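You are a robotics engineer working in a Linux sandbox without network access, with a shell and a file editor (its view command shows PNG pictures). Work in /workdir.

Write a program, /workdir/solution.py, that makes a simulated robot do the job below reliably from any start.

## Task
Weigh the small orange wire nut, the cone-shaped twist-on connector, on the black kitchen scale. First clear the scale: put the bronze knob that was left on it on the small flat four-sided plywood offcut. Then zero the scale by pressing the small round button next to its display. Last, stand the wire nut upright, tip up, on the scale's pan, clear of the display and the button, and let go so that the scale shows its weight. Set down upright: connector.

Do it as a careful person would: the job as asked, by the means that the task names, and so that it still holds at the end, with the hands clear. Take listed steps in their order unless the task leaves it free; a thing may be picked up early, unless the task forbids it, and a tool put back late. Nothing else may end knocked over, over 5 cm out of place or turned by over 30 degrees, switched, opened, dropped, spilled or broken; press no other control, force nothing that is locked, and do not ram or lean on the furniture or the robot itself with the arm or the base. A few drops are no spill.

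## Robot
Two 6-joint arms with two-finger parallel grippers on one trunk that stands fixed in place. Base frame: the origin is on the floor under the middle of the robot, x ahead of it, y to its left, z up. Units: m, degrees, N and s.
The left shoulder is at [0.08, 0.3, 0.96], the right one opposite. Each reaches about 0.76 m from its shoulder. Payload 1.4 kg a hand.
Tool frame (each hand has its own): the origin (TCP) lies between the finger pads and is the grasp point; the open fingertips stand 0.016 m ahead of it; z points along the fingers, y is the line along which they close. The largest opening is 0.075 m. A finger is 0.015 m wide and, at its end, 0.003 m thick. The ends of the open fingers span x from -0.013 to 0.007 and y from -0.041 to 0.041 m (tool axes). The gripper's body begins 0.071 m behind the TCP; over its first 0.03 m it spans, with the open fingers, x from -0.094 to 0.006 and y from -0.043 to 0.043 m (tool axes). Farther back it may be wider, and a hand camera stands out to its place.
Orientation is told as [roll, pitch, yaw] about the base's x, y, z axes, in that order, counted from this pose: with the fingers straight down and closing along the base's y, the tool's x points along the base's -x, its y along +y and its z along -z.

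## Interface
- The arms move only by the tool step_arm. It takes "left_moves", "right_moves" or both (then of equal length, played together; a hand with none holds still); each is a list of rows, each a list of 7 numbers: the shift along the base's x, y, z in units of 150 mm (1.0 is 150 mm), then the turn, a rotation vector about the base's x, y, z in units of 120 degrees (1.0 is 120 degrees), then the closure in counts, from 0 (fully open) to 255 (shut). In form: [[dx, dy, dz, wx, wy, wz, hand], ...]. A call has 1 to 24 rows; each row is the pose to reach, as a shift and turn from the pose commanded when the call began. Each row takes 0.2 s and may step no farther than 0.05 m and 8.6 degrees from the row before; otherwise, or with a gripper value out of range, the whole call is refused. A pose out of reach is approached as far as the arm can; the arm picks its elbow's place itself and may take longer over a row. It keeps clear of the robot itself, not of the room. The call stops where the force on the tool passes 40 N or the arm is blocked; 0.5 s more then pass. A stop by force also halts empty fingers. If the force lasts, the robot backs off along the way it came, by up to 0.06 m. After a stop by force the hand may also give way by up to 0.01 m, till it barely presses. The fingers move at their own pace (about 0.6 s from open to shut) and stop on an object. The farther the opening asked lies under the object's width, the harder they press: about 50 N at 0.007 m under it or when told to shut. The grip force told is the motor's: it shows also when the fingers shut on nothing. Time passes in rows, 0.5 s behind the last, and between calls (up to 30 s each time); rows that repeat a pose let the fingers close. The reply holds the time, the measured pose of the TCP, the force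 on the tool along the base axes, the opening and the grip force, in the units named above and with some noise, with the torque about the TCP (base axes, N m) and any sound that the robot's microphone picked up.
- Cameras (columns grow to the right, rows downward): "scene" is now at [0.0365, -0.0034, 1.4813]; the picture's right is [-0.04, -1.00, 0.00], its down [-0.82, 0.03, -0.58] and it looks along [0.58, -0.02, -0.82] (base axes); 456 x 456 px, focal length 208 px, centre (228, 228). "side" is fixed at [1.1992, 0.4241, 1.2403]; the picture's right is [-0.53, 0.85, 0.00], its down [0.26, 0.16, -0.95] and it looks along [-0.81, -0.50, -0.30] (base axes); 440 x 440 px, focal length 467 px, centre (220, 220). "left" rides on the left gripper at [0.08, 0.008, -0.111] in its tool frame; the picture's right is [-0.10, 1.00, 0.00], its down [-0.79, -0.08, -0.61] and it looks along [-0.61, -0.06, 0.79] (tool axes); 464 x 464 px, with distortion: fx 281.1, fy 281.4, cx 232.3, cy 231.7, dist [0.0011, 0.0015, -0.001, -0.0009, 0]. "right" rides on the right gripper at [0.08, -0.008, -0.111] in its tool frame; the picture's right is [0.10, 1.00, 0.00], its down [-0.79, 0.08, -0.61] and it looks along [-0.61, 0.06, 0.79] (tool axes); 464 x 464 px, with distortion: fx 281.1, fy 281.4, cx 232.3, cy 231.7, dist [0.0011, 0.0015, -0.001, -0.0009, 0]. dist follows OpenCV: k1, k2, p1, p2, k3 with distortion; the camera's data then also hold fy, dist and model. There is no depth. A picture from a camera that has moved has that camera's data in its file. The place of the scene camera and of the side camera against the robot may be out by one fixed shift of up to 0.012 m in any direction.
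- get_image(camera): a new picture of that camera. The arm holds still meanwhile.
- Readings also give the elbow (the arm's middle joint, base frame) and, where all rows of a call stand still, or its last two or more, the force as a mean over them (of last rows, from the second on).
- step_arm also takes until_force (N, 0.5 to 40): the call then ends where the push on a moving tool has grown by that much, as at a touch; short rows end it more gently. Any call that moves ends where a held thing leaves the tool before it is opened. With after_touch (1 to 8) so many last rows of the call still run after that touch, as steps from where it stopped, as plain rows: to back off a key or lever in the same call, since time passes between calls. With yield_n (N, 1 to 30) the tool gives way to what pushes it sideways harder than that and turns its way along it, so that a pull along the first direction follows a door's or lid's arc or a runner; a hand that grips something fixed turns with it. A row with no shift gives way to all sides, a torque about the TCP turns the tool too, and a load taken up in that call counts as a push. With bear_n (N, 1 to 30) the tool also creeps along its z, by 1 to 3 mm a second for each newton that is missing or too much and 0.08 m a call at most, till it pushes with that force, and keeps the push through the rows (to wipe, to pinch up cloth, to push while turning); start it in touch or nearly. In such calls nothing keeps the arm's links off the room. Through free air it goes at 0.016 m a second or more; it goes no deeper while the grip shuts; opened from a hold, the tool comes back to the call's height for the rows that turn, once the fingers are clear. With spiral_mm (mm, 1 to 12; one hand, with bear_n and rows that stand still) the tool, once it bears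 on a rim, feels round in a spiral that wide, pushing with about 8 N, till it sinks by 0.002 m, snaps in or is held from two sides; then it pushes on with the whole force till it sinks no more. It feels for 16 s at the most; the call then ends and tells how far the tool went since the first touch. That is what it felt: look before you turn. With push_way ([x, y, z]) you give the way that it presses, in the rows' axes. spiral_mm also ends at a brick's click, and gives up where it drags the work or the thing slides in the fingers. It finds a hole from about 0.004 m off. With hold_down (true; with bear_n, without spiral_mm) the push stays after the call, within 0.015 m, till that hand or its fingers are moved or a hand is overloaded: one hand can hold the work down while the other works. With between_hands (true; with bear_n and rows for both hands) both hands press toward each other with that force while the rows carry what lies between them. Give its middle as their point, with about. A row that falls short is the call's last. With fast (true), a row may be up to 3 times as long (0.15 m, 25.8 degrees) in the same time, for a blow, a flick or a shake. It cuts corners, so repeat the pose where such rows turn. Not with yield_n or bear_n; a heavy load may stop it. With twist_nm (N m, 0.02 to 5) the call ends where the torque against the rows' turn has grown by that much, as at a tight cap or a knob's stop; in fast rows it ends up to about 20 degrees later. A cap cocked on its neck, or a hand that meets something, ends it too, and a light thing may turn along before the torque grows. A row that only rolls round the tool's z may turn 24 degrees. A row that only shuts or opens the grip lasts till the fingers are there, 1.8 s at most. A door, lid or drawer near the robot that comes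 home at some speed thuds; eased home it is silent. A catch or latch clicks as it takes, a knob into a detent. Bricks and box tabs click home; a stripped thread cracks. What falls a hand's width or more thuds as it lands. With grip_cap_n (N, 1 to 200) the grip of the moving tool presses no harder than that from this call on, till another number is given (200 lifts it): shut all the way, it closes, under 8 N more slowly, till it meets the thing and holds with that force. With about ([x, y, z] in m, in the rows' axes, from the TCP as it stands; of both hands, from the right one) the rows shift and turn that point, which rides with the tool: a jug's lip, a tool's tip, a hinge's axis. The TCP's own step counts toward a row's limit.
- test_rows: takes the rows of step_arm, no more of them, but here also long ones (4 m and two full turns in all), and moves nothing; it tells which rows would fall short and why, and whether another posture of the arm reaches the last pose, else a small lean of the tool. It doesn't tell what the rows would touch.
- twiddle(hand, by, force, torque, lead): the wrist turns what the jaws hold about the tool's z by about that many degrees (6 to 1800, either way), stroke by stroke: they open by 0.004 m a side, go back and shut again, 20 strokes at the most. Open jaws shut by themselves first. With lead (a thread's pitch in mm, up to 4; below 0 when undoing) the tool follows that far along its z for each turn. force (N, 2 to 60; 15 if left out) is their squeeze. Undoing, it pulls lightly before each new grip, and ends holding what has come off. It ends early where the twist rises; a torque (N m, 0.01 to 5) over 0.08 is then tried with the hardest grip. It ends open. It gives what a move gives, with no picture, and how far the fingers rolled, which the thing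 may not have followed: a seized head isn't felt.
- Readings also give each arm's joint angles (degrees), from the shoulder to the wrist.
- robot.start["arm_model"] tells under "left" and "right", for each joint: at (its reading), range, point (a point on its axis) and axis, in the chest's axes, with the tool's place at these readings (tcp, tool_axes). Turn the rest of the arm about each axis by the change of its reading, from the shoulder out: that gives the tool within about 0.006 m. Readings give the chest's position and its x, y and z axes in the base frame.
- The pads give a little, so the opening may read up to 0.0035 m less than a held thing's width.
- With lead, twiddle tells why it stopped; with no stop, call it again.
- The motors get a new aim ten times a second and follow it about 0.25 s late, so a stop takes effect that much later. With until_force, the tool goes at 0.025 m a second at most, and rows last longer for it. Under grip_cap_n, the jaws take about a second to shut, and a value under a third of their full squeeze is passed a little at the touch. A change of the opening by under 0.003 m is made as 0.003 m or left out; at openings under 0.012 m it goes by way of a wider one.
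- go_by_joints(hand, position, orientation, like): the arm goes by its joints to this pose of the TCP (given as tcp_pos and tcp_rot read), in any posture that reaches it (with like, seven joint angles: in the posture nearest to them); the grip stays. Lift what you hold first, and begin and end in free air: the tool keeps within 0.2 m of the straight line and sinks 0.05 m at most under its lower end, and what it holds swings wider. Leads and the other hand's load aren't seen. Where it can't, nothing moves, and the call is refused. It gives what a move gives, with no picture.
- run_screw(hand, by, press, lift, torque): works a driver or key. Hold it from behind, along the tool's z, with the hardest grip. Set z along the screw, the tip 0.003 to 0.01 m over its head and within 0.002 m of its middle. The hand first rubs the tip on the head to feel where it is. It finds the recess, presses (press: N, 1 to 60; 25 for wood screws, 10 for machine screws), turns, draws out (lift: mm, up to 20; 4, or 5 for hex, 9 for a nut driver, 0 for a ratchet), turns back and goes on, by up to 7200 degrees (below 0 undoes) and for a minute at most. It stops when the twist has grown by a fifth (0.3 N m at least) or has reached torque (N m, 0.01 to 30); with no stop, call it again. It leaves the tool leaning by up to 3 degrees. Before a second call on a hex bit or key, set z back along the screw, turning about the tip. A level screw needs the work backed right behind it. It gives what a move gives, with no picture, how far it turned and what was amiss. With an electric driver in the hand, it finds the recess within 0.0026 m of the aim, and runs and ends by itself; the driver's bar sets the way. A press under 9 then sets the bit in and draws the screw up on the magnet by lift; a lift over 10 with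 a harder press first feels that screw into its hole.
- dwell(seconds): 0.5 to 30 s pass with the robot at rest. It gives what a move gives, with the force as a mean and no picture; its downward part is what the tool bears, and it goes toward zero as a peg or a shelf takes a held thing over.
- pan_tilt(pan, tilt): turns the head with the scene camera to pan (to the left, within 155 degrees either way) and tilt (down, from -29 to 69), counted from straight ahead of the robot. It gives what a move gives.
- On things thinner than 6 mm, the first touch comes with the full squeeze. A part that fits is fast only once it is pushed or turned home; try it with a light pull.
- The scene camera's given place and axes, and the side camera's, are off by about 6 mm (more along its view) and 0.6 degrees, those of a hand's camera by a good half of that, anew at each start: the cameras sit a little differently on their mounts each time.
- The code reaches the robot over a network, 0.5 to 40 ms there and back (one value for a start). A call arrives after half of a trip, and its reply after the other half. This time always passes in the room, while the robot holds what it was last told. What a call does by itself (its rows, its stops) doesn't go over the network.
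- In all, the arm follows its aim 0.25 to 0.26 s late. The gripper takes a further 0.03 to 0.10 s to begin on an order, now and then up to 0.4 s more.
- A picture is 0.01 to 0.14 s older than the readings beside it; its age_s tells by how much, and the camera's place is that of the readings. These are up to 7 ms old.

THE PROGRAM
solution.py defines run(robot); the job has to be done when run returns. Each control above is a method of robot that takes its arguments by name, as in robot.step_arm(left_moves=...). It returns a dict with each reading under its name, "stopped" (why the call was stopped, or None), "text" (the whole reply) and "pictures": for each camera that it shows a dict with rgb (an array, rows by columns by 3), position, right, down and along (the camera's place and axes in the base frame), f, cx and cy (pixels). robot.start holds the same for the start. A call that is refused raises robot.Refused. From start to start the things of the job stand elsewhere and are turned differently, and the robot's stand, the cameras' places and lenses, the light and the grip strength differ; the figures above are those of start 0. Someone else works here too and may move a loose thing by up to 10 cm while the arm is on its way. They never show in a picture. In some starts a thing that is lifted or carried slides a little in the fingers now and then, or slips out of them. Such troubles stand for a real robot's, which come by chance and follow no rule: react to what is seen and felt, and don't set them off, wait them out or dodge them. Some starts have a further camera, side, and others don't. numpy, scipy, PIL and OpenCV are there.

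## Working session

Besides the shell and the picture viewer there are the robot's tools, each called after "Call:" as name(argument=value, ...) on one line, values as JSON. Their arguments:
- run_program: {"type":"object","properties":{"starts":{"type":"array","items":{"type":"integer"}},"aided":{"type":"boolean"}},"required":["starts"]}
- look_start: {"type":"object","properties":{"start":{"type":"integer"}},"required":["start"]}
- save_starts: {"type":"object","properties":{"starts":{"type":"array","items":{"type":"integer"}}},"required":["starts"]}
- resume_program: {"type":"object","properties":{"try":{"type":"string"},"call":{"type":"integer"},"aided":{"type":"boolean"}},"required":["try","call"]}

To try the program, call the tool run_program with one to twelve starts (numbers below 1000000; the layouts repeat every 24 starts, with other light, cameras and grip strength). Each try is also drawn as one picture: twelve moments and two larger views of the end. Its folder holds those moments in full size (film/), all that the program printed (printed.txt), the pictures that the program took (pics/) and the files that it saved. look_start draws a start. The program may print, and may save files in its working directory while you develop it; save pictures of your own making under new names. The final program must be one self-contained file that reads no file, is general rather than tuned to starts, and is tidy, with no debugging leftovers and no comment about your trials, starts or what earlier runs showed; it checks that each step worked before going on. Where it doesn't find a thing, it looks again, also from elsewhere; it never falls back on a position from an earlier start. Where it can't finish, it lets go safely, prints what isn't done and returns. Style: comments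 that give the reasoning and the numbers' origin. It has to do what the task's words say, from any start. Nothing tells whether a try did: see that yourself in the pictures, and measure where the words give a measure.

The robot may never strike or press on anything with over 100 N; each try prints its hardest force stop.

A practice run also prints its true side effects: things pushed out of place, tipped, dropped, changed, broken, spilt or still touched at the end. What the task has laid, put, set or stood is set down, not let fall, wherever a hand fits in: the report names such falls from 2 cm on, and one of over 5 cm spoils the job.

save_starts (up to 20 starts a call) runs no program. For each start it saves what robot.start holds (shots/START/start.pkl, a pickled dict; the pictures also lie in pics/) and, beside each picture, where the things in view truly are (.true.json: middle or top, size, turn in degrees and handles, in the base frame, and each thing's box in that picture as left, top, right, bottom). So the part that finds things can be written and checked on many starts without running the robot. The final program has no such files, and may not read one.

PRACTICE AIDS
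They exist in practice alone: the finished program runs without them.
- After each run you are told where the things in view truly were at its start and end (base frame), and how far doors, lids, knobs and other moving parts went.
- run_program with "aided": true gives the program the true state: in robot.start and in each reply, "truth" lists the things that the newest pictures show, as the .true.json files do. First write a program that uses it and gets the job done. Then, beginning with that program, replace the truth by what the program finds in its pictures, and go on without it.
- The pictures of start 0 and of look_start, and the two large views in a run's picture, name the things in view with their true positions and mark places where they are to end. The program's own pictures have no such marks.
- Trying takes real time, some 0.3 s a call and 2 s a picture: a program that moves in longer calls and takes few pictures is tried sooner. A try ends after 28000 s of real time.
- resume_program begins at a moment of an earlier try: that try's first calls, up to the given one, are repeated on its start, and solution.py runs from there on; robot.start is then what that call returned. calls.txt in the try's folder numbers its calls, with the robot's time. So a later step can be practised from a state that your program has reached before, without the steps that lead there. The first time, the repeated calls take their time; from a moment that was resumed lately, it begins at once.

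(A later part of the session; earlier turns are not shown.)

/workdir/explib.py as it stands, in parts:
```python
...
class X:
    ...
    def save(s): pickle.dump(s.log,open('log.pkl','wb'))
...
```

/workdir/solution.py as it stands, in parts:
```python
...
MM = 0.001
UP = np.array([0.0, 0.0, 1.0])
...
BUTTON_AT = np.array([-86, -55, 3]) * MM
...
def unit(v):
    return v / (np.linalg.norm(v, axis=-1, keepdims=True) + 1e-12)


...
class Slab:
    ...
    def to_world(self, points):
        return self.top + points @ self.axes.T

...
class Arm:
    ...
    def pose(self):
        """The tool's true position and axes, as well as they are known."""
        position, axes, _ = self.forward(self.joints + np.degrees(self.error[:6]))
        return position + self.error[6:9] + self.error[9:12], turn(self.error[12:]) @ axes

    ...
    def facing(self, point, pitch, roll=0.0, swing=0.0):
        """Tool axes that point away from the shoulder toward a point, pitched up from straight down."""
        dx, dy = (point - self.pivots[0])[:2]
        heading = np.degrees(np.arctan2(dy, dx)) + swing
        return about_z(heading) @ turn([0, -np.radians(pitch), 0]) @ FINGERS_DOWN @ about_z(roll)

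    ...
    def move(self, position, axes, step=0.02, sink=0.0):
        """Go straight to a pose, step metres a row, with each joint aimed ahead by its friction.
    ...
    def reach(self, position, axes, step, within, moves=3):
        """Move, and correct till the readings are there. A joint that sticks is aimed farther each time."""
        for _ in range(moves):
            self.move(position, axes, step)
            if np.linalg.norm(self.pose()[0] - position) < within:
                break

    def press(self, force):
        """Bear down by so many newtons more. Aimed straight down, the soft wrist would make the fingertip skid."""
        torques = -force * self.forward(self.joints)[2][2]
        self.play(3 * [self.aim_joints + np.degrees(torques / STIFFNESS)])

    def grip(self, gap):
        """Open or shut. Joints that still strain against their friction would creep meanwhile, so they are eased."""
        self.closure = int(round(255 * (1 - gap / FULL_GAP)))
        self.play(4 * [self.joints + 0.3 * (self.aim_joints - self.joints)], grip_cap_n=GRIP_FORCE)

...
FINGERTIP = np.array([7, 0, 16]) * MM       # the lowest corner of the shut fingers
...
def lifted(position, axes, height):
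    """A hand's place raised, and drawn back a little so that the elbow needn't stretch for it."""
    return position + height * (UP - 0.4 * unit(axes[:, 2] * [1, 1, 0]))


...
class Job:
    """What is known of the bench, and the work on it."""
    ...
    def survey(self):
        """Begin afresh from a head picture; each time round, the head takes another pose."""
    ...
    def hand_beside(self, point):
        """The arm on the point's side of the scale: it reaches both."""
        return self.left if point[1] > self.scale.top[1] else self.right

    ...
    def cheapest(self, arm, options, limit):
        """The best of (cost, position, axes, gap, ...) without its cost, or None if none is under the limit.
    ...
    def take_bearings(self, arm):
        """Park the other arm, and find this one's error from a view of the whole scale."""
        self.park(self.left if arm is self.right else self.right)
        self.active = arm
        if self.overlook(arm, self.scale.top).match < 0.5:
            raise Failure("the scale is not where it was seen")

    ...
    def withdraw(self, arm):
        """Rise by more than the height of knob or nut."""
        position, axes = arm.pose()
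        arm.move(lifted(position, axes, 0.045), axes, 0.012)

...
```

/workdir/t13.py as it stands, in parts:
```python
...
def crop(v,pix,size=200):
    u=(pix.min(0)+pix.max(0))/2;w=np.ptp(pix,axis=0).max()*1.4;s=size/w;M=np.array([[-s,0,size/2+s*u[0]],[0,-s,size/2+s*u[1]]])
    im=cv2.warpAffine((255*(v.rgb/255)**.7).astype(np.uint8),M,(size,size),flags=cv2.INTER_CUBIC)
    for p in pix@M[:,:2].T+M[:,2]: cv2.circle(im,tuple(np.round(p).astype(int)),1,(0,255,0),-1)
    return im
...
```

```bash
cd /workdir && cat src/b_vision.py src/c_find.py
```

```text
# ---------------------------------------------------------------- pictures and outlines

class View:
    """One picture, lightly smoothed against the grain, with its camera."""

    def __init__(self, shot):
        self.eye = np.array(shot["position"], float)
        self.axes = Rotation.from_matrix(np.array([shot["right"], shot["down"], shot["along"]]).T).as_matrix()
        self.focal = np.array([shot["f"], shot.get("fy", shot["f"])])
        self.centre = np.array([shot["cx"], shot["cy"]]) - 0.5    # pixel middles are whole numbers
        self.dist = np.array(shot.get("dist", np.zeros(5)), float)
        self.rgb = cv2.GaussianBlur(np.asarray(shot["rgb"], np.float32), (0, 0), 0.7)
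        self.free = np.zeros(self.rgb.shape[:2], np.uint8)        # 1 where the own hand hides nothing
        self.free[3:-3, 3:-3] = 1
        self.match, self.seen = 0.0, 0                            # of the scale's outline, in a hand picture

    def project(self, points):
        """The pixels at which points show, with OpenCV's model of the lens."""
        local = (points - self.eye) @ self.axes
        flat = np.clip(local[..., :2] / np.maximum(local[..., 2:], MM), -3, 3)
        x, y = flat[..., 0], flat[..., 1]
        r2 = x * x + y * y
        k1, k2, p1, p2, _ = self.dist
        bent = flat * (1 + k1 * r2 + k2 * r2 * r2)[..., None] + np.stack(
            [2 * p1 * x * y + p2 * (r2 + 2 * x * x), p1 * (r2 + 2 * y * y) + 2 * p2 * x * y], -1)
        return bent * self.focal + self.centre

    def rays(self, pixels):
        """Directions through pixels, in the camera's own axes."""
        matrix = np.array([[self.focal[0], 0, self.centre[0]], [0, self.focal[1], self.centre[1]], [0, 0, 1]])
        flat = cv2.undistortPoints(np.array(pixels, float).reshape(-1, 1, 2), matrix, self.dist)[:, 0]
        return np.c_[flat, np.ones(len(flat))]

    def shows(self, pixels):
        """Which pixels lie in the picture and aren't covered by the hand."""
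        index = np.clip(np.round(pixels), 0, np.array(self.free.shape[::-1]) - 1).astype(int)
        return self.free[index[..., 1], index[..., 0]] > 0


def sample(image, pixels):
    """Bilinear values of an image at an array of pixel positions."""
    flat = np.asarray(pixels, np.float32).reshape(-1, 2)
    padded = np.resize(flat, (-(-len(flat) // 512), 512, 2))       # remap wants a picture-shaped map
    values = cv2.remap(image, padded, None, cv2.INTER_LINEAR, borderMode=cv2.BORDER_REPLICATE)
    return values.reshape(-1, *image.shape[2:])[:len(flat)].reshape(pixels.shape[:-1] + image.shape[2:])


class Outline:
    """Points on the edges of a thing, each with the edge's direction and the way out of the thing."""

    def __init__(self, points, along, outward):
        self.points, self.along, self.outward = points, along, outward

    def __add__(self, other):
        return Outline(*(np.r_[a, b] for a, b in zip(vars(self).values(), vars(other).values())))

    def __getitem__(self, which):
        return Outline(*(a[which] for a in vars(self).values()))

    def placed(self, origin, axes):
        return Outline(origin + self.points @ axes.T, self.along @ axes.T, self.outward @ axes.T)

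    def normals(self, project):
        """Unit normals of the edges in the picture, pointing out of the thing."""
        here = project(self.points)
        normal = unit((project(self.points + 0.1 * MM * self.along) - here)[:, ::-1] * [1, -1])
        out = project(self.points + 0.1 * MM * self.outward) - here
        return normal * np.where((normal * out).sum(1) < 0, -1, 1)[:, None]


def four_sided(corners, step, radius=0.0):
    """Level outline through four corners (counter-clockwise), grown by a radius that rounds them."""
    points, outward = [], []
    for start, end in zip(corners, np.roll(corners, -1, axis=0)):
        normal, count = np.cross(unit(end - start), UP), round(np.linalg.norm(end - start) / step)
        for share in (np.arange(count) + 0.5) / count:
            outward.append(normal)
            points.append(start + share * (end - start) + radius * normal)
        for angle in (np.arange(4) + 0.5) * 90 / 4 if radius else ():
            outward.append(about_z(angle) @ normal)
            points.append(end + radius * outward[-1])
    return Outline(np.array(points), np.cross(UP, outward), np.array(outward))


def rectangle(half, step, radius=0.0):
    corners = np.array([(1, -1, 0), (1, 1, 0), (-1, 1, 0), (-1, -1, 0)]) * np.r_[half - radius, 0]
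    return four_sided(corners, step, radius)


def scale_outlines(scale, eye):
    """The plate's rim and the display's frame, both with "outward" leading from dark to light.

    On the near sides the black ends at the plate's lower edge, but only from above: a flat view
    shows the dark base under it. Very near points are left out, too; the rim's bevel tells there.
    """
    rim = rectangle(SCALE_HALF, 6 * MM, SCALE_CORNER).placed(scale.top, scale.axes)
    beyond, height = ((eye - rim.points) * rim.outward).sum(1), eye[2] - scale.top[2]
    rim.points[beyond > 0, 2] -= SCALE_PLATE
    frame = rectangle(DISPLAY_HALF, 4 * MM).placed(scale.to_world(DISPLAY_AT), scale.axes)
    frame.outward *= -1
    return rim[(height > 0.7 * beyond) & (np.linalg.norm(rim.points - eye, axis=1) > 0.08)], frame


def offcut_outline(offcut, eye):
    """The top face's edges, and the foot of the sides that face the camera."""
    top = four_sided(OFFCUT_CORNERS, 5 * MM).placed(offcut.top, offcut.axes)
    facing = (unit(eye - top.points) * top.outward).sum(1) > 0.1
    return top + top[facing].placed(-OFFCUT_HEIGHT * UP, np.eye(3))


def turned_outline(profile, foot, axis, eye):
    """Visible rings and flanks of a turned shape whose foot is at the origin, seen as if it were at foot."""
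    toward = unit(eye - foot - axis * profile[-1, 0] / 2)
    rise = toward @ axis
    front = unit(toward - rise * axis)
    side, level = np.cross(axis, front), np.sqrt(max(1 - rise ** 2, 1e-9))
    parts = []

    def spoke(angle):
        return np.cos(angle) * front + np.sin(angle) * side

    for height, radius in profile[[0, 1, -1] if len(profile) > 2 else [0, 1]]:
        for angle in np.linspace(0, 2 * np.pi, int(1.5 * radius / MM) + 8, endpoint=False):
            away = spoke(angle) + axis * (-1 if height == profile[0, 0] else 1)
            parts.append((height * axis + radius * spoke(angle), spoke(angle + np.pi / 2), away))
    for (z0, r0), (z1, r1) in zip(profile, profile[1:]):
        grazing = (r1 - r0) * rise / ((z1 - z0) * level)    # cosine of the angle where sight touches the band
        count = round(np.hypot(z1 - z0, r1 - r0) / (1.5 * MM))
        for angle in np.arccos(grazing) * np.array([1, -1]) if abs(grazing) < 1 else ():
            low, high = z0 * axis + r0 * spoke(angle), z1 * axis + r1 * spoke(angle)
            parts += [(low + (high - low) * (i + 0.5) / count, unit(high - low), spoke(angle)) for i in range(count)]
    outline = Outline(*map(np.array, zip(*parts)))
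    # A point is hidden where its line of sight runs through the shape.
    sight = outline.points[:, None] + np.arange(1, 32)[:, None] * MM * toward
    height = sight @ axis
    radius = np.linalg.norm(sight - height[..., None] * axis, axis=-1)
    inside = radius < np.interp(height, *profile.T, left=-1, right=-1) - 0.3 * MM
    return outline[~inside.any(1)]


def contrast(cue, pixels, apart):
    """The cue's change across pixels. A plain cue is known to rise outward; of colours, any change counts."""
    change = sample(cue, pixels + apart) - sample(cue, pixels - apart)
    return change if cue.ndim == 2 else np.linalg.norm(change, axis=-1)


def edge_strength(cue, pixels, normals):
    """The rise along each normal, and how much like an edge (0 to 1) that is.

    A cue is scaled so that a rise of 1 over two pixels is just clear of the grain.
    """
    rise, drift = np.maximum(contrast(cue, pixels, normals), 0), contrast(cue, pixels, normals[..., ::-1] * [1, -1])
    return rise, np.maximum(rise ** 2 - drift ** 2, 0) / (rise ** 2 + drift ** 2 + 1)


def shifted(points, pivot, x):
    """Where points seem to be, if the camera is shifted by x[:3] and turned by x[3:] about the pivot."""
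    return pivot + (points - pivot - x[:3]) @ turn(x[3:])


def snap(view, parts, pivot, spread, widths, x=np.zeros(6)):
    """Fit the shift and turn x that lays outlines on the picture's edges.

    parts is a list of (outline, cue), and x has a Gaussian prior around zero with the covariance
    spread. Each outline point is drawn to the edges within the next of the widths (pixels), so
    the fit tightens step by step. Returns x, its covariance, the match, and the number of visible
    points. The match is the share of them that ended on an edge: 0.5 to 0.9 for an outline in its
    right place, and mostly under 0.3 on wood grain or clutter.
    """
    prior = np.linalg.inv(spread)

    def project(points, change=0.0):
        return view.project(shifted(points, pivot, x + change))

    for width in widths:
        offsets = np.linspace(-2.5, 2.5, 21) * width
        information, pull, found, seen = prior.copy(), -prior @ x, 0.0, 0
        for outline, cue in parts:
            outline = outline[view.shows(project(outline.points))]
            if not len(outline.points):
                continue
            pixels, normals = project(outline.points), outline.normals(project)
            rise, likeness = edge_strength(cue, pixels[:, None] + offsets[:, None] * normals[:, None], normals[:, None])
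            weight = likeness * rise ** 2 * np.exp(-0.5 * (offsets / width) ** 2) + 1e-9
            gap = weight @ offsets / weight.sum(1)
            trust = (weight * likeness).sum(1) / weight.sum(1) / (1 + (gap / width) ** 2) ** 2
            slope = np.array([((project(outline.points, change) - pixels) * normals).sum(1)
                              for change in np.eye(6) * 1e-5]).T / 1e-5
            # Neighbouring points err together, so each counts as good to 1.5 pixels at best.
            weighted = slope.T * trust / max(1.5, width) ** 2
            information += weighted @ slope
            pull += weighted @ gap
            found, seen = found + trust.sum(), seen + len(trust)
        x = x + np.linalg.solve(information, pull)
    return x, np.linalg.inv(information), found / max(seen, 1), seen


def search(view, parts, pivot, spread):
    """The x for when the nearest edges may be the wrong ones.

    Many are drawn from the spread and rated on a blurred picture. The best eight are snapped, both from
    afar and from near by, and the one that leaves the most points on edges wins.
    """
    draws = np.random.default_rng(0).multivariate_normal(np.zeros(6), spread, 3000)
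    score = np.zeros(len(draws))
    for outline, cue in parts:
        outline, cue = outline[::2], cv2.GaussianBlur(cue, (0, 0), 3)
        pixels = view.project(np.array([shifted(outline.points, pivot, x) for x in draws]))
        rise = contrast(cue, pixels, 7 * outline.normals(view.project))
        score += (np.clip(rise, -4, 4) * view.shows(pixels)).sum(1)     # clipped, so that no single edge decides
    fits = [snap(view, parts, pivot, spread, (10, 8, 6, 5, 4, 3, 2, 2, 1.5)[skip:], start)
            for start in [np.zeros(6), *draws[np.argsort(-score)[:8]]] for skip in (0, 4)]
    return max(fits, key=lambda fit: fit[2] * fit[3])[0]


# ---------------------------------------------------------------- finding the things
# Light and colour cast vary, so things are known by their outlines. Colour only serves as a cue that
# brings out the right edges; each cue's divisor is about the size of the cameras' grain in it.

def warm_cue(view):
    """Rises from the black plate to the wood, and hardly to the plate's glare, which is grey."""
    return (view.rgb[..., 0] - 0.8 * view.rgb[..., 2]) / 6


def wood_cue(view):
    """Places edges less exactly, but red over blue isn't misled by the shadow under the plate's rim."""
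    return np.log((view.rgb[..., 0] + 15) / (view.rgb[..., 2] + 15)) / 0.035 + 0.4 * warm_cue(view)


def colour_cue(view):
    """Log colours, so that dark things' edges count as much as those of light wood.

    Smooth changes are taken out: shadows, and the lamp's glare, which is as big and round as the knob.
    """
    colours = np.log(view.rgb + 20) / 0.053
    return colours - cv2.GaussianBlur(colours, (0, 0), 5)


def orange_cue(view):
    """Red over green: 0.1 to 0.3 on wood, 0.5 and more on the nut, whatever the brightness."""
    red, green, _ = cv2.split(view.rgb)
    return np.log((red + 10) / (green + 10))


def nut_cue(view):
    """Low on bright orange alone: not on wood, nor on the nut's dim mirror image in the pan."""
    return (1.3 * view.rgb[..., 1] - view.rgb[..., 0]) / 6


def is_orange(view, foot, axis):
    """Whether a supposed nut is more orange than the bench, by about half the step from wood to nut."""
    orange = orange_cue(view)
    inside = sample(orange, view.project(foot + np.linspace(5, 22, 8)[:, None] * MM * axis))
    return np.median(inside) > np.median(orange[view.free > 0]) + 0.18


def bench_map(view, image, height, step):
    """The image laid out on a level plane in front of the robot, and that plane's points."""
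    xs, ys = np.arange(0.33, 1.0, step), np.arange(-0.75, 0.75, step)
    points = np.stack(np.broadcast_arrays(xs[:, None], ys, height), -1)
    return sample(image, view.project(points)), points


def peaks(score, points, count, apart):
    """Indices of the best places within the arms' reach, no two of them closer than apart."""
    # The manual puts the shoulders at x = 0.08, y = +-0.3, with a reach of 0.76 m.
    from_shoulder = np.hypot(points[..., 0] - 0.08, np.abs(points[..., 1]) - 0.3)
    score, found = np.where((from_shoulder < 0.8) & (points[..., 0] > 0.4), score, -np.inf), []
    for _ in range(count):
        found.append(np.unravel_index(score.argmax(), score.shape))
        score[np.linalg.norm(points - points[found[-1]], axis=-1) < apart] = -np.inf
    return found


def rectangles(view, image, half, height, band, count):
    """Slabs of the given size that are higher in the image than the band along each side, with their scores.

    The weakest side counts most, so that a long edge or a corner of something else doesn't score.
    """
    step = 2.5 * MM
    plan, points = bench_map(view, image, height, step)
    reach = int((np.linalg.norm(half) + band) / step) + 1
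    cells = np.moveaxis(np.mgrid[-reach:reach + 1, -reach:reach + 1], 0, -1) * step
    yaws, scores = np.arange(-90, 90, 5), []
    for yaw in yaws:
        local, sides = cells @ about_z(yaw)[:2, :2], []
        for axis, sign in ((0, 1), (0, -1), (1, 1), (1, -1)):
            over = sign * local[..., axis] - half[axis]
            beside = np.abs(local[..., 1 - axis]) < half[1 - axis] - step
            inner, outer = beside & (over < 0) & (over > -2 * band), beside & (over > 0) & (over < band)
            sides.append(cv2.filter2D(plan, -1, np.float32(inner / inner.sum() - outer / outer.sum())))
        scores.append(np.min(sides, 0) + 0.25 * np.mean(sides, 0))
    best, which = np.max(scores, 0), np.argmax(scores, 0)
    return [(best[i], Slab(points[i], yaws[which[i]], half)) for i in peaks(best, points, count, half[1])]


def fit_slab(view, slab, parts, spread, widths, start=np.zeros(6)):
    """The slab shifted and turned till its outline lies on the edges, the match and the points seen."""
    x, _, match, seen = snap(view, parts, slab.top, spread, widths, start)
    return Slab(shifted(slab.top, slab.top, x), slab.yaw - np.degrees(x[5]), slab.half), match, seen


def spread_of(level, height, tilt=0.01, yaw=0.01):
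    """Covariance of a shift and turn, from its standard deviations."""
    return np.diag([level, level, height, *np.radians([tilt, tilt, yaw])]) ** 2


def scale_parts(view, scale, rim_cue):
    """The scale's outlines with their cues. The display is grey-green on black, so plain green shows it."""
    return list(zip(scale_outlines(scale, view.eye), (rim_cue(view), view.rgb[..., 1] / 12)))


def find_scale(view):
    """The scale in a head picture: a dark rectangle with the display at one end."""
    warm = warm_cue(view)
    dark = -np.clip(warm / np.percentile(warm, 70), 0, 0.6)     # clipped, so that all wood counts alike
    spread, widths = spread_of(0.02, 0.02, yaw=6), (2, 2, 1.5, 1, 1, 0.7, 0.7, 0.7)
    fits = [fit_slab(view, slab, scale_parts(view, slab, warm_cue), spread, widths)
            for _, rough in rectangles(view, dark, SCALE_HALF, BENCH_GUESS + SCALE_HEIGHT, 12 * MM, 3)
            for slab in rough.both_ways()]
    scale, match, _ = max(fits, key=lambda fit: fit[1] * fit[2])
    if match < 0.5:
        raise Failure("the scale is nowhere to be seen")
    return scale


def fit_offcut(view, roughs, lost):
    """The best fit of the offcut near any of some rough places, and its match, less if under half of it shows.

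    lost is for hand pictures: away from the scale, a hand may be off by 2 cm and 3 degrees.
    """
    fits, cue = [], 1.5 * colour_cue(view)
    spread = spread_of(10 * MM, 5 * MM, 1.5, 4) if lost else spread_of(6 * MM, 2 * MM, yaw=6)
    for rough in roughs:
        outline = offcut_outline(rough, view.eye)
        start = search(view, [(outline, cue)], rough.top, spread) if lost else np.zeros(6)
        offcut, match, seen = fit_slab(view, rough, [(outline, cue)], spread, (1.2, 1, 1, 0.8), start)
        fits.append((offcut, match * min(1, 2 * seen / len(outline.points))))
    return max(fits, key=lambda fit: fit[1])


def offcut_guesses(view, scale):
    """Pale, plain patches of the offcut's shape in a head picture, the likeliest first."""
    pale, guesses = np.log(view.rgb[..., 1] + 10), []
    height = scale.top[2] - SCALE_HEIGHT + OFFCUT_HEIGHT
    for paler, rough in rectangles(view, pale, OFFCUT_HALF, height, 8 * MM, 30):
        # The plywood's face varies by 3 % at most, the bench's grain by more.
        mottle = sample(pale, view.project(rough.to_world(grid(*(OFFCUT_HALF - 10 * MM), 4 * MM)))).std()
        if scale.outside(rough.top) > 0 and mottle < 0.1:
            offcut, match = fit_offcut(view, rough.both_ways(), lost=False)
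            guesses.append((match + 0.5 * min(paler, 0.3) - 3 * mottle, offcut))
    return [offcut for score, offcut in sorted(guesses, key=lambda guess: -guess[0])[:3] if score > 0.35]


def nut_guesses(view, scale):
    """Small orange spots in a head picture, the likeliest first."""
    step, bench = 2 * MM, scale.top[2] - SCALE_HEIGHT
    plan, points = bench_map(view, orange_cue(view), bench + NUT[-1, 0] / 2, step)
    around = np.hypot(*np.mgrid[-13:14, -13:14]) * step
    # Measured against the most orange of its surroundings, a pencil or a handle doesn't stand out.
    spot = cv2.GaussianBlur(plan, (0, 0), 1) - cv2.dilate(plan, np.uint8((around > 22 * MM) & (around < 26 * MM)))
    return [np.r_[points[i][:2], bench] for i in peaks(spot, points, 3, 30 * MM) if spot[i] > 0.08]


def search_turned(view, profile, axis, feet, cue):
    """Among many places for a turned shape's foot, the best one of each 4 cm cell, the best first."""
    found, cells = [], np.round(feet[:, :2] / 0.04).astype(int)
    for cell in np.unique(cells, axis=0):
        places = feet[(cells == cell).all(1)]
        outline = turned_outline(profile, places.mean(0), axis, view.eye)[::2]
        normals = outline.placed(places.mean(0), np.eye(3)).normals(view.project)
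        pixels = view.project(places[:, None] + outline.points)
        likeness = edge_strength(cue, pixels, normals)[1]
        score = (likeness * view.shows(pixels)).mean(1)
        found.append((score.max(), places[score.argmax()]))
    return [foot for score, foot in sorted(found, key=lambda item: -item[0])]


def fit_turned(view, profile, axis, foot, cue):
    """A turned shape's foot fitted to the edges near a rough place, and its match; fingers may hide 60 % of it."""
    outline = turned_outline(profile, foot, axis, view.eye).placed(foot, np.eye(3))
    x, _, match, seen = snap(view, [(outline, cue)], foot, spread_of(5 * MM, 3 * MM), (2, 1.5, 1, 1, 1, 0.8))
    return foot - x[:3], match * min(1, 2.5 * seen / len(outline.points))


def track_turned(view, profile, axis, foot, reach, cue):
    """The same, after a search across the line of sight; the distance then comes from the apparent size."""
    sight = unit(foot - view.eye)
    side = unit(np.cross(UP, sight))
    across = grid(reach, 0.7 * reach, 0.8 * MM) @ np.array([side, np.cross(sight, side), sight])
    rough = search_turned(view, profile, axis, foot + across, 1.5 * cv2.GaussianBlur(cue, (0, 0), 1))
    return max((fit_turned(view, profile, axis, place, cue) for place in [foot] + rough[:3]), key=lambda fit: fit[1])


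def fit_camera(view, scale, spread, lost):
    """The shift and turn of a hand camera that lays the scale's outline on the picture, as snap gives them.

    lost is for after a long move, when the outline may be many pixels off.
    """
    parts = scale_parts(view, scale, wood_cue)
    if lost:
        rough = search(view, parts, view.eye, spread)
    else:
        rough = snap(view, parts, view.eye, spread, (6, 5, 4, 3, 2, 2))[0]
    return snap(view, scale_parts(view, scale, warm_cue), view.eye, spread, (1.5, 1.5, 1, 1, 1), rough)
```

```bash
cd /workdir && ls runs | tail -40; ls runs/028_start1032 runs/029_start1032/pics | head -80; python3 - <<'E'
from PIL import Image
ims=[]
for p in ['runs/028_start1032/pics/089_right.png','runs/029_start1032/pics/091_right.png','runs/030_start1032/pics/097_right.png']:
    im=Image.open(p).crop((182,140,292,250)).resize((440,440),Image.LANCZOS); ims.append(im)
m=Image.new('RGB',(1320,440))
for i,im in enumerate(ims): m.paste(im,(440*i,0))
m.save('v/m.png')
E
```

```text
022_start1003
022_start1004
022_start1005
022_start1006
022_start1007
022_start1008
022_start1009
022_start1010
022_start1011
023_start1005
024_start1005
025_start0
025_start1005
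026_start1012
026_start1013
026_start1014
026_start1015
026_start1016
026_start1017
026_start1018
026_start1019
026_start1020
026_start1021
026_start1022
026_start1023
027_start1024
027_start1025
027_start1026
027_start1027
027_start1028
027_start1029
027_start1030
027_start1031
027_start1032
027_start1033
027_start1034
027_start1035
028_start1032
029_start1032
030_start1032
runs/028_start1032:
calls.txt
film
film.png
pics
printed.txt
solution.py

runs/029_start1032/pics:
091_right.json
091_right.png
092_side.json
092_side.png
```

View /workdir/v/m.png

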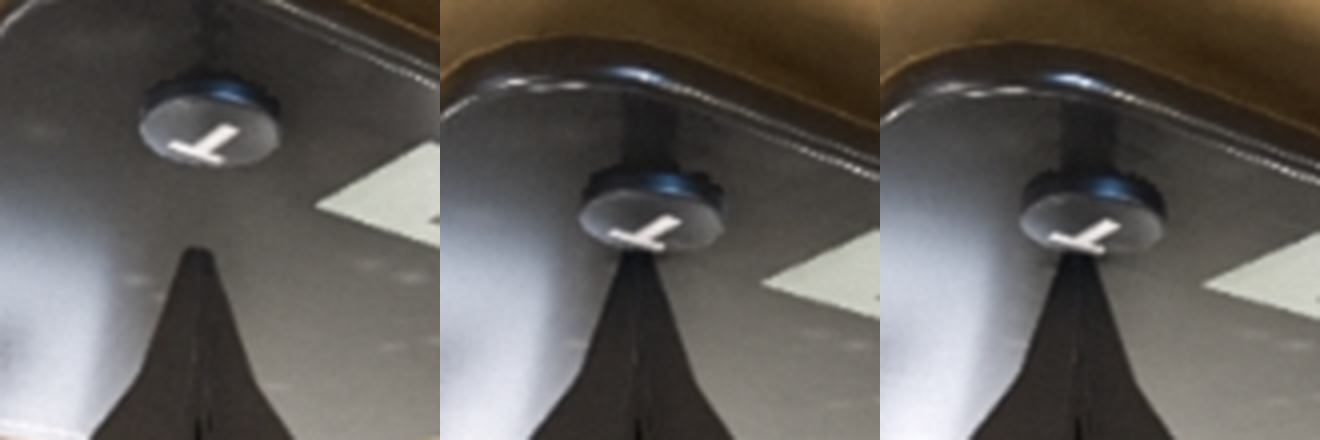

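```bash
cd /workdir && cat exp7.py build.sh; cat dev.py | head -80
```

```text
def run(robot):
    job = Job(robot); job.survey(); self = job
    button = self.scale.to_world(BUTTON_AT); arm = self.right
    self.take_bearings(arm)
    axes = arm.facing(button, 36); touch = button - axes @ FINGERTIP
    arm.grip(0); arm.move(lifted(touch, axes, 0.03), axes)
    for _ in range(2):
        self.look(arm); arm.reach(touch + 12 * MM * UP, axes, 0.006, 2.5 * MM)
    arm.move(touch + 1 * MM * UP, axes, 0.003)
    ims = []
    for i in range(14):
        click = "click" in arm.reply["text"]
        r = robot.get_image(camera="right")
        now = [x["now"] for x in r["truth"] if "button" in x["name"]]
        print(i, now, "click" if click else "", arm.reply["right_tcp_pos"], end=" | ")
        v = View(r["pictures"]["right"]); arm.place_camera(v); u = v.project(self.scale.to_world(DISPLAY_AT))
        o = cv2.warpAffine(r["pictures"]["right"]["rgb"], np.array([[-.8, 0, 80 + .8 * u[0]], [0, -.8, 50 + .8 * u[1]]]), (160, 100))
        cv2.putText(o, "%d %s %s" % (i, now, "click" * click), (2, 12), 0, .42, (255, 255, 0)); ims.append(o)
        arm.press(0.6)
    cv2.imwrite("steps.png", np.vstack([np.hstack(ims[:7]), np.hstack(ims[7:])])[..., ::-1])
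    self.withdraw(arm)
#!/bin/sh
# usage: build.sh [extra files]; always appends the dev logger
cd /workdir && cat src/[a-y]_*.py "$@" dev.py > solution.py && python -m py_compile solution.py


# ======================= development only =======================
import sys as _sys, pickle as _pk, time as _tm
np.set_printoptions(suppress=True,linewidth=220,precision=1)
_LOG=[];_J=[];_F=open('dev.txt','w');_S=[None]
def log(*a): print(*a,file=_F,flush=True)
_NM={'bronze cabinet knob':'knob','wire connector':'nut','plywood offcut':'offcut','kitchen scale':'scale'}
class _Spy:
    def __init__(s,r): s._r=r;s.start=r.start;s.Refused=r.Refused;s.n=0;s.truth={};s.fresh=set();_S[0]=s
    def __getattr__(s,name):
        f=getattr(s._r,name)
        def g(**k):
            r=f(**k);s.n+=1
            if r.get('truth'):s.fresh=set()
            for t in r.get('truth') or []:
                n=_NM.get(t['name'])
                if n:
                    s.fresh.add(n);o=s.truth.get(n);s.truth[n]=t
                    if o is None or np.linalg.norm(np.subtract(o['centre'],t['centre']))>.0025 or abs(o['tilt']-t['tilt'])>3:log('  TRUTH',s.n,n,np.array(t['centre'])*1e3,'tilt',t['tilt'],'yaw',t['yaw'])
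            snd=[l for l in r['text'].split('\n') if any(w in l.lower() for w in('sound','heard','short','reach','microph','left the','slip'))]
            if r.get('stopped') or snd: log('  !! call',s.n,name,r.get('stopped'),snd)
            if name=='get_image':_LOG.append(dict(n=s.n,cam=k['camera'],shot=r['pictures'][k['camera']],truth=r.get('truth'),marks=[],fits=[]))
            return r
        return g
_look=Arm.look
def _look2(s,scale,lost=False):
    v=_look(s,scale,lost);p,a=s.pose();pr,ar,_=s.forward(s.joints);_S.append(scale)
    _LOG[-1].update(eye=v.eye,axes=v.axes,free=np.packbits(v.free),tool=(p,a),gap=s.gap,scale=(scale.top,scale.yaw))
    _LOG[-1]['marks'].append(v.project(np.concatenate([o.points for o in scale_outlines(scale,v.eye)])))
    log('look',s.robot.n,s.side[0],'tcp',p*1e3,'corr',(p-pr)*1e3,np.degrees(turn_between(ar,a)),'m %.2f n %d'%(v.match,v.seen),'gap %.1f'%(s.gap*1e3))
    return v
Arm.look=_look2
_play=Arm.play
def _play2(s,path,**k):
    q0,a0=s.joints,s.aim_joints;r=_play(s,path,**k);_J.append(dict(n=s.robot.n,side=s.side,q0=q0,a0=a0,path=np.array(path),q=s.joints,F=s.reply[s.side+'_contact_force'],gap=s.gap,t=s.reply['t']));return r
Arm.play=_play2
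_E=[];_move=Arm.move
def _move2(s,p,a,*x,**k):
    r=_move(s,p,a,*x,**k);_E.append(np.round((s.pose()[0]-p)*1e3).astype(int))
    if _sys._getframe(1).f_code.co_name in('tare','drag'):log('move',s.robot.n,s.side[0],p*1e3,_ang(a),'err',_E[-1],'F',s.reply[s.side+'_contact_force'])
    return r
Arm.move=_move2
_reach=Arm.reach
def _reach2(s,p,a,*x,**k):
    _E.clear();r=_reach(s,p,a,*x,**k)
    log('reach',s.robot.n,s.side[0],p*1e3,'err',*_E,'elbow %.0f'%s.joints[2],'Fz',s.reply[s.side+'_contact_force'][2],'gap %.1f'%(s.gap*1e3));return r
Arm.reach=_reach2
def _err(name,point,up=0):
    s=_S[0]
    if name not in s.truth or 'scale' not in s.truth:return ''
    sc=_S[-1];t=s.truth[name]
    return 'ERR %s%s'%(sc.to_local(point+up)*1e3-(np.array(t['centre'])-s.truth['scale']['centre']-[0,0,.009])*1e3,'' if name in s.fresh else ' (old)')
def _note(kind,view,profile,axis,foot,m):
    name='knob' if profile is KNOB else 'nut'
    _LOG[-1]['marks'].append(view.project(foot+turned_outline(profile,foot,axis,view.eye).points));_LOG[-1]['fits'].append((kind,name,foot,axis,m))
    log('  ',kind,name,foot*1e3,'m %.2f'%m,_err(name,foot,axis*profile[-1,0]/2))
_track=track_turned
def track_turned(view,profile,axis,foot,*a):
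    r=_track(view,profile,axis,foot,*a);_note('track',view,profile,axis,*r[:2]);return r
_fo=fit_offcut
def fit_offcut(view,*a,**k):
    o,m=_fo(view,*a,**k)
    if view.free.mean()<.9:
        _LOG[-1]['marks'].append(view.project(offcut_outline(o,view.eye).points));log('   offcut',o.top*1e3,'yaw %.1f m %.2f'%(o.yaw,m),_err('offcut',o.top,-.009*UP))
    return o,m
def _wrap(name,after=None,before=None):
    f=getattr(Job,name)
    def g(s,*a,**k):
        if before:log('==',name,before(s,*a,**k))
        r=f(s,*a,**k)
        if after:after(s,r,*a,**k)
        return r
    setattr(Job,name,g)
def _ang(a):return 'pitch %.0f beta %.0f'%(np.degrees(np.arccos(-a[2,2])),np.degrees(np.arcsin(a[2,1])))
for _n in('clear_scale','tare','weigh','drag','release','pick','carry'):_wrap(_n,before=lambda *a,**k:'')
_wrap('survey',lambda s,r:log('== survey',s.scale.top*1e3,'%.1f'%s.scale.yaw))
_wrap('spot',lambda s,r,v,th,*a:_note('spot',v,th.profile,UP,*r))
_wrap('plan_grasp',lambda s,r,arm,*a:log('== plan',arm.side,r and (r[0]*1e3,_ang(r[1]),r[2])))
_wrap('plan_place',lambda s,r,*a:log('== place',s.load.arm.side,_ang(r[1]),r[0]*1e3))
```

```bash
cd /workdir && cat > exp8.py <<'E'


def run(robot):
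    import pickle
    np.set_printoptions(suppress=True, precision=1, linewidth=200)
    job = Job(robot); job.survey(); self = job
    button = self.scale.to_world(BUTTON_AT); arm = self.hand_beside(button)
    out = []
    shots = []
    class Spy:
        def __getattr__(s, n):
            f = getattr(robot, n)
            if n != "get_image": return f
            def g(**k):
                r = f(**k); shots.append(r["pictures"][k["camera"]]); return r
            return g
    arm.robot = Spy()
    self.take_bearings(arm)
    options = []
    for pitch in range(30, 56, 2):
        axes = arm.facing(button, pitch)
        options.append((abs(pitch - 36) / 10, lifted(button - axes @ FINGERTIP, axes, 0.03), axes, 0))
    plan = self.cheapest(arm, options, 10)
    axes = plan[1]
    touch = button - axes @ FINGERTIP
    fwd = unit(axes[:, 2] * [1, 1, 0]); H = np.array([fwd, np.cross(UP, fwd), UP])
    def tip():
        p, a = arm.pose(); return H @ (p + a @ FINGERTIP - button) * 1e3
    def look(tag):
        before = arm.pose(); t0 = tip(); v = arm.look(self.scale)
        out.append(dict(tag=tag, shot=shots[-1], before=before, after=arm.pose(), lens=arm.lens_true, lens_axes=arm.lens_axes,
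                        scale=(self.scale.top, self.scale.yaw), free=v.free, side=arm.side, joints=arm.joints, start=robot.start["pictures"][arm.side]))
        print(tag, t0, tip(), "m %.2f" % v.match, v.seen, end=" | ")
    arm.grip(0)
    arm.move(*plan[:2])
    for i in range(2):
        look("h%d" % i)
        arm.reach(touch + 12 * MM * UP, axes, 0.006, 2.5 * MM)
    arm.move(touch - 2 * MM * UP, axes, 0.003)
    heard = arm.reply["text"]
    look("touch")
    n = 0
    for n in range(5):
        arm.press(2.5)
        heard += arm.reply["text"]
        if "click" in heard:
            break
    look("press")
    print("click" in heard, n, arm.side, "pitch %.0f" % np.degrees(np.arccos(-axes[2, 2])), "lens", (arm.lens_true - arm.lens) * 1e3)
    self.withdraw(arm)
    pickle.dump(out, open("tare.pkl", "wb"))
E
cat src/[a-y]_*.py exp8.py > solution.py
```

```text
(no output)
```

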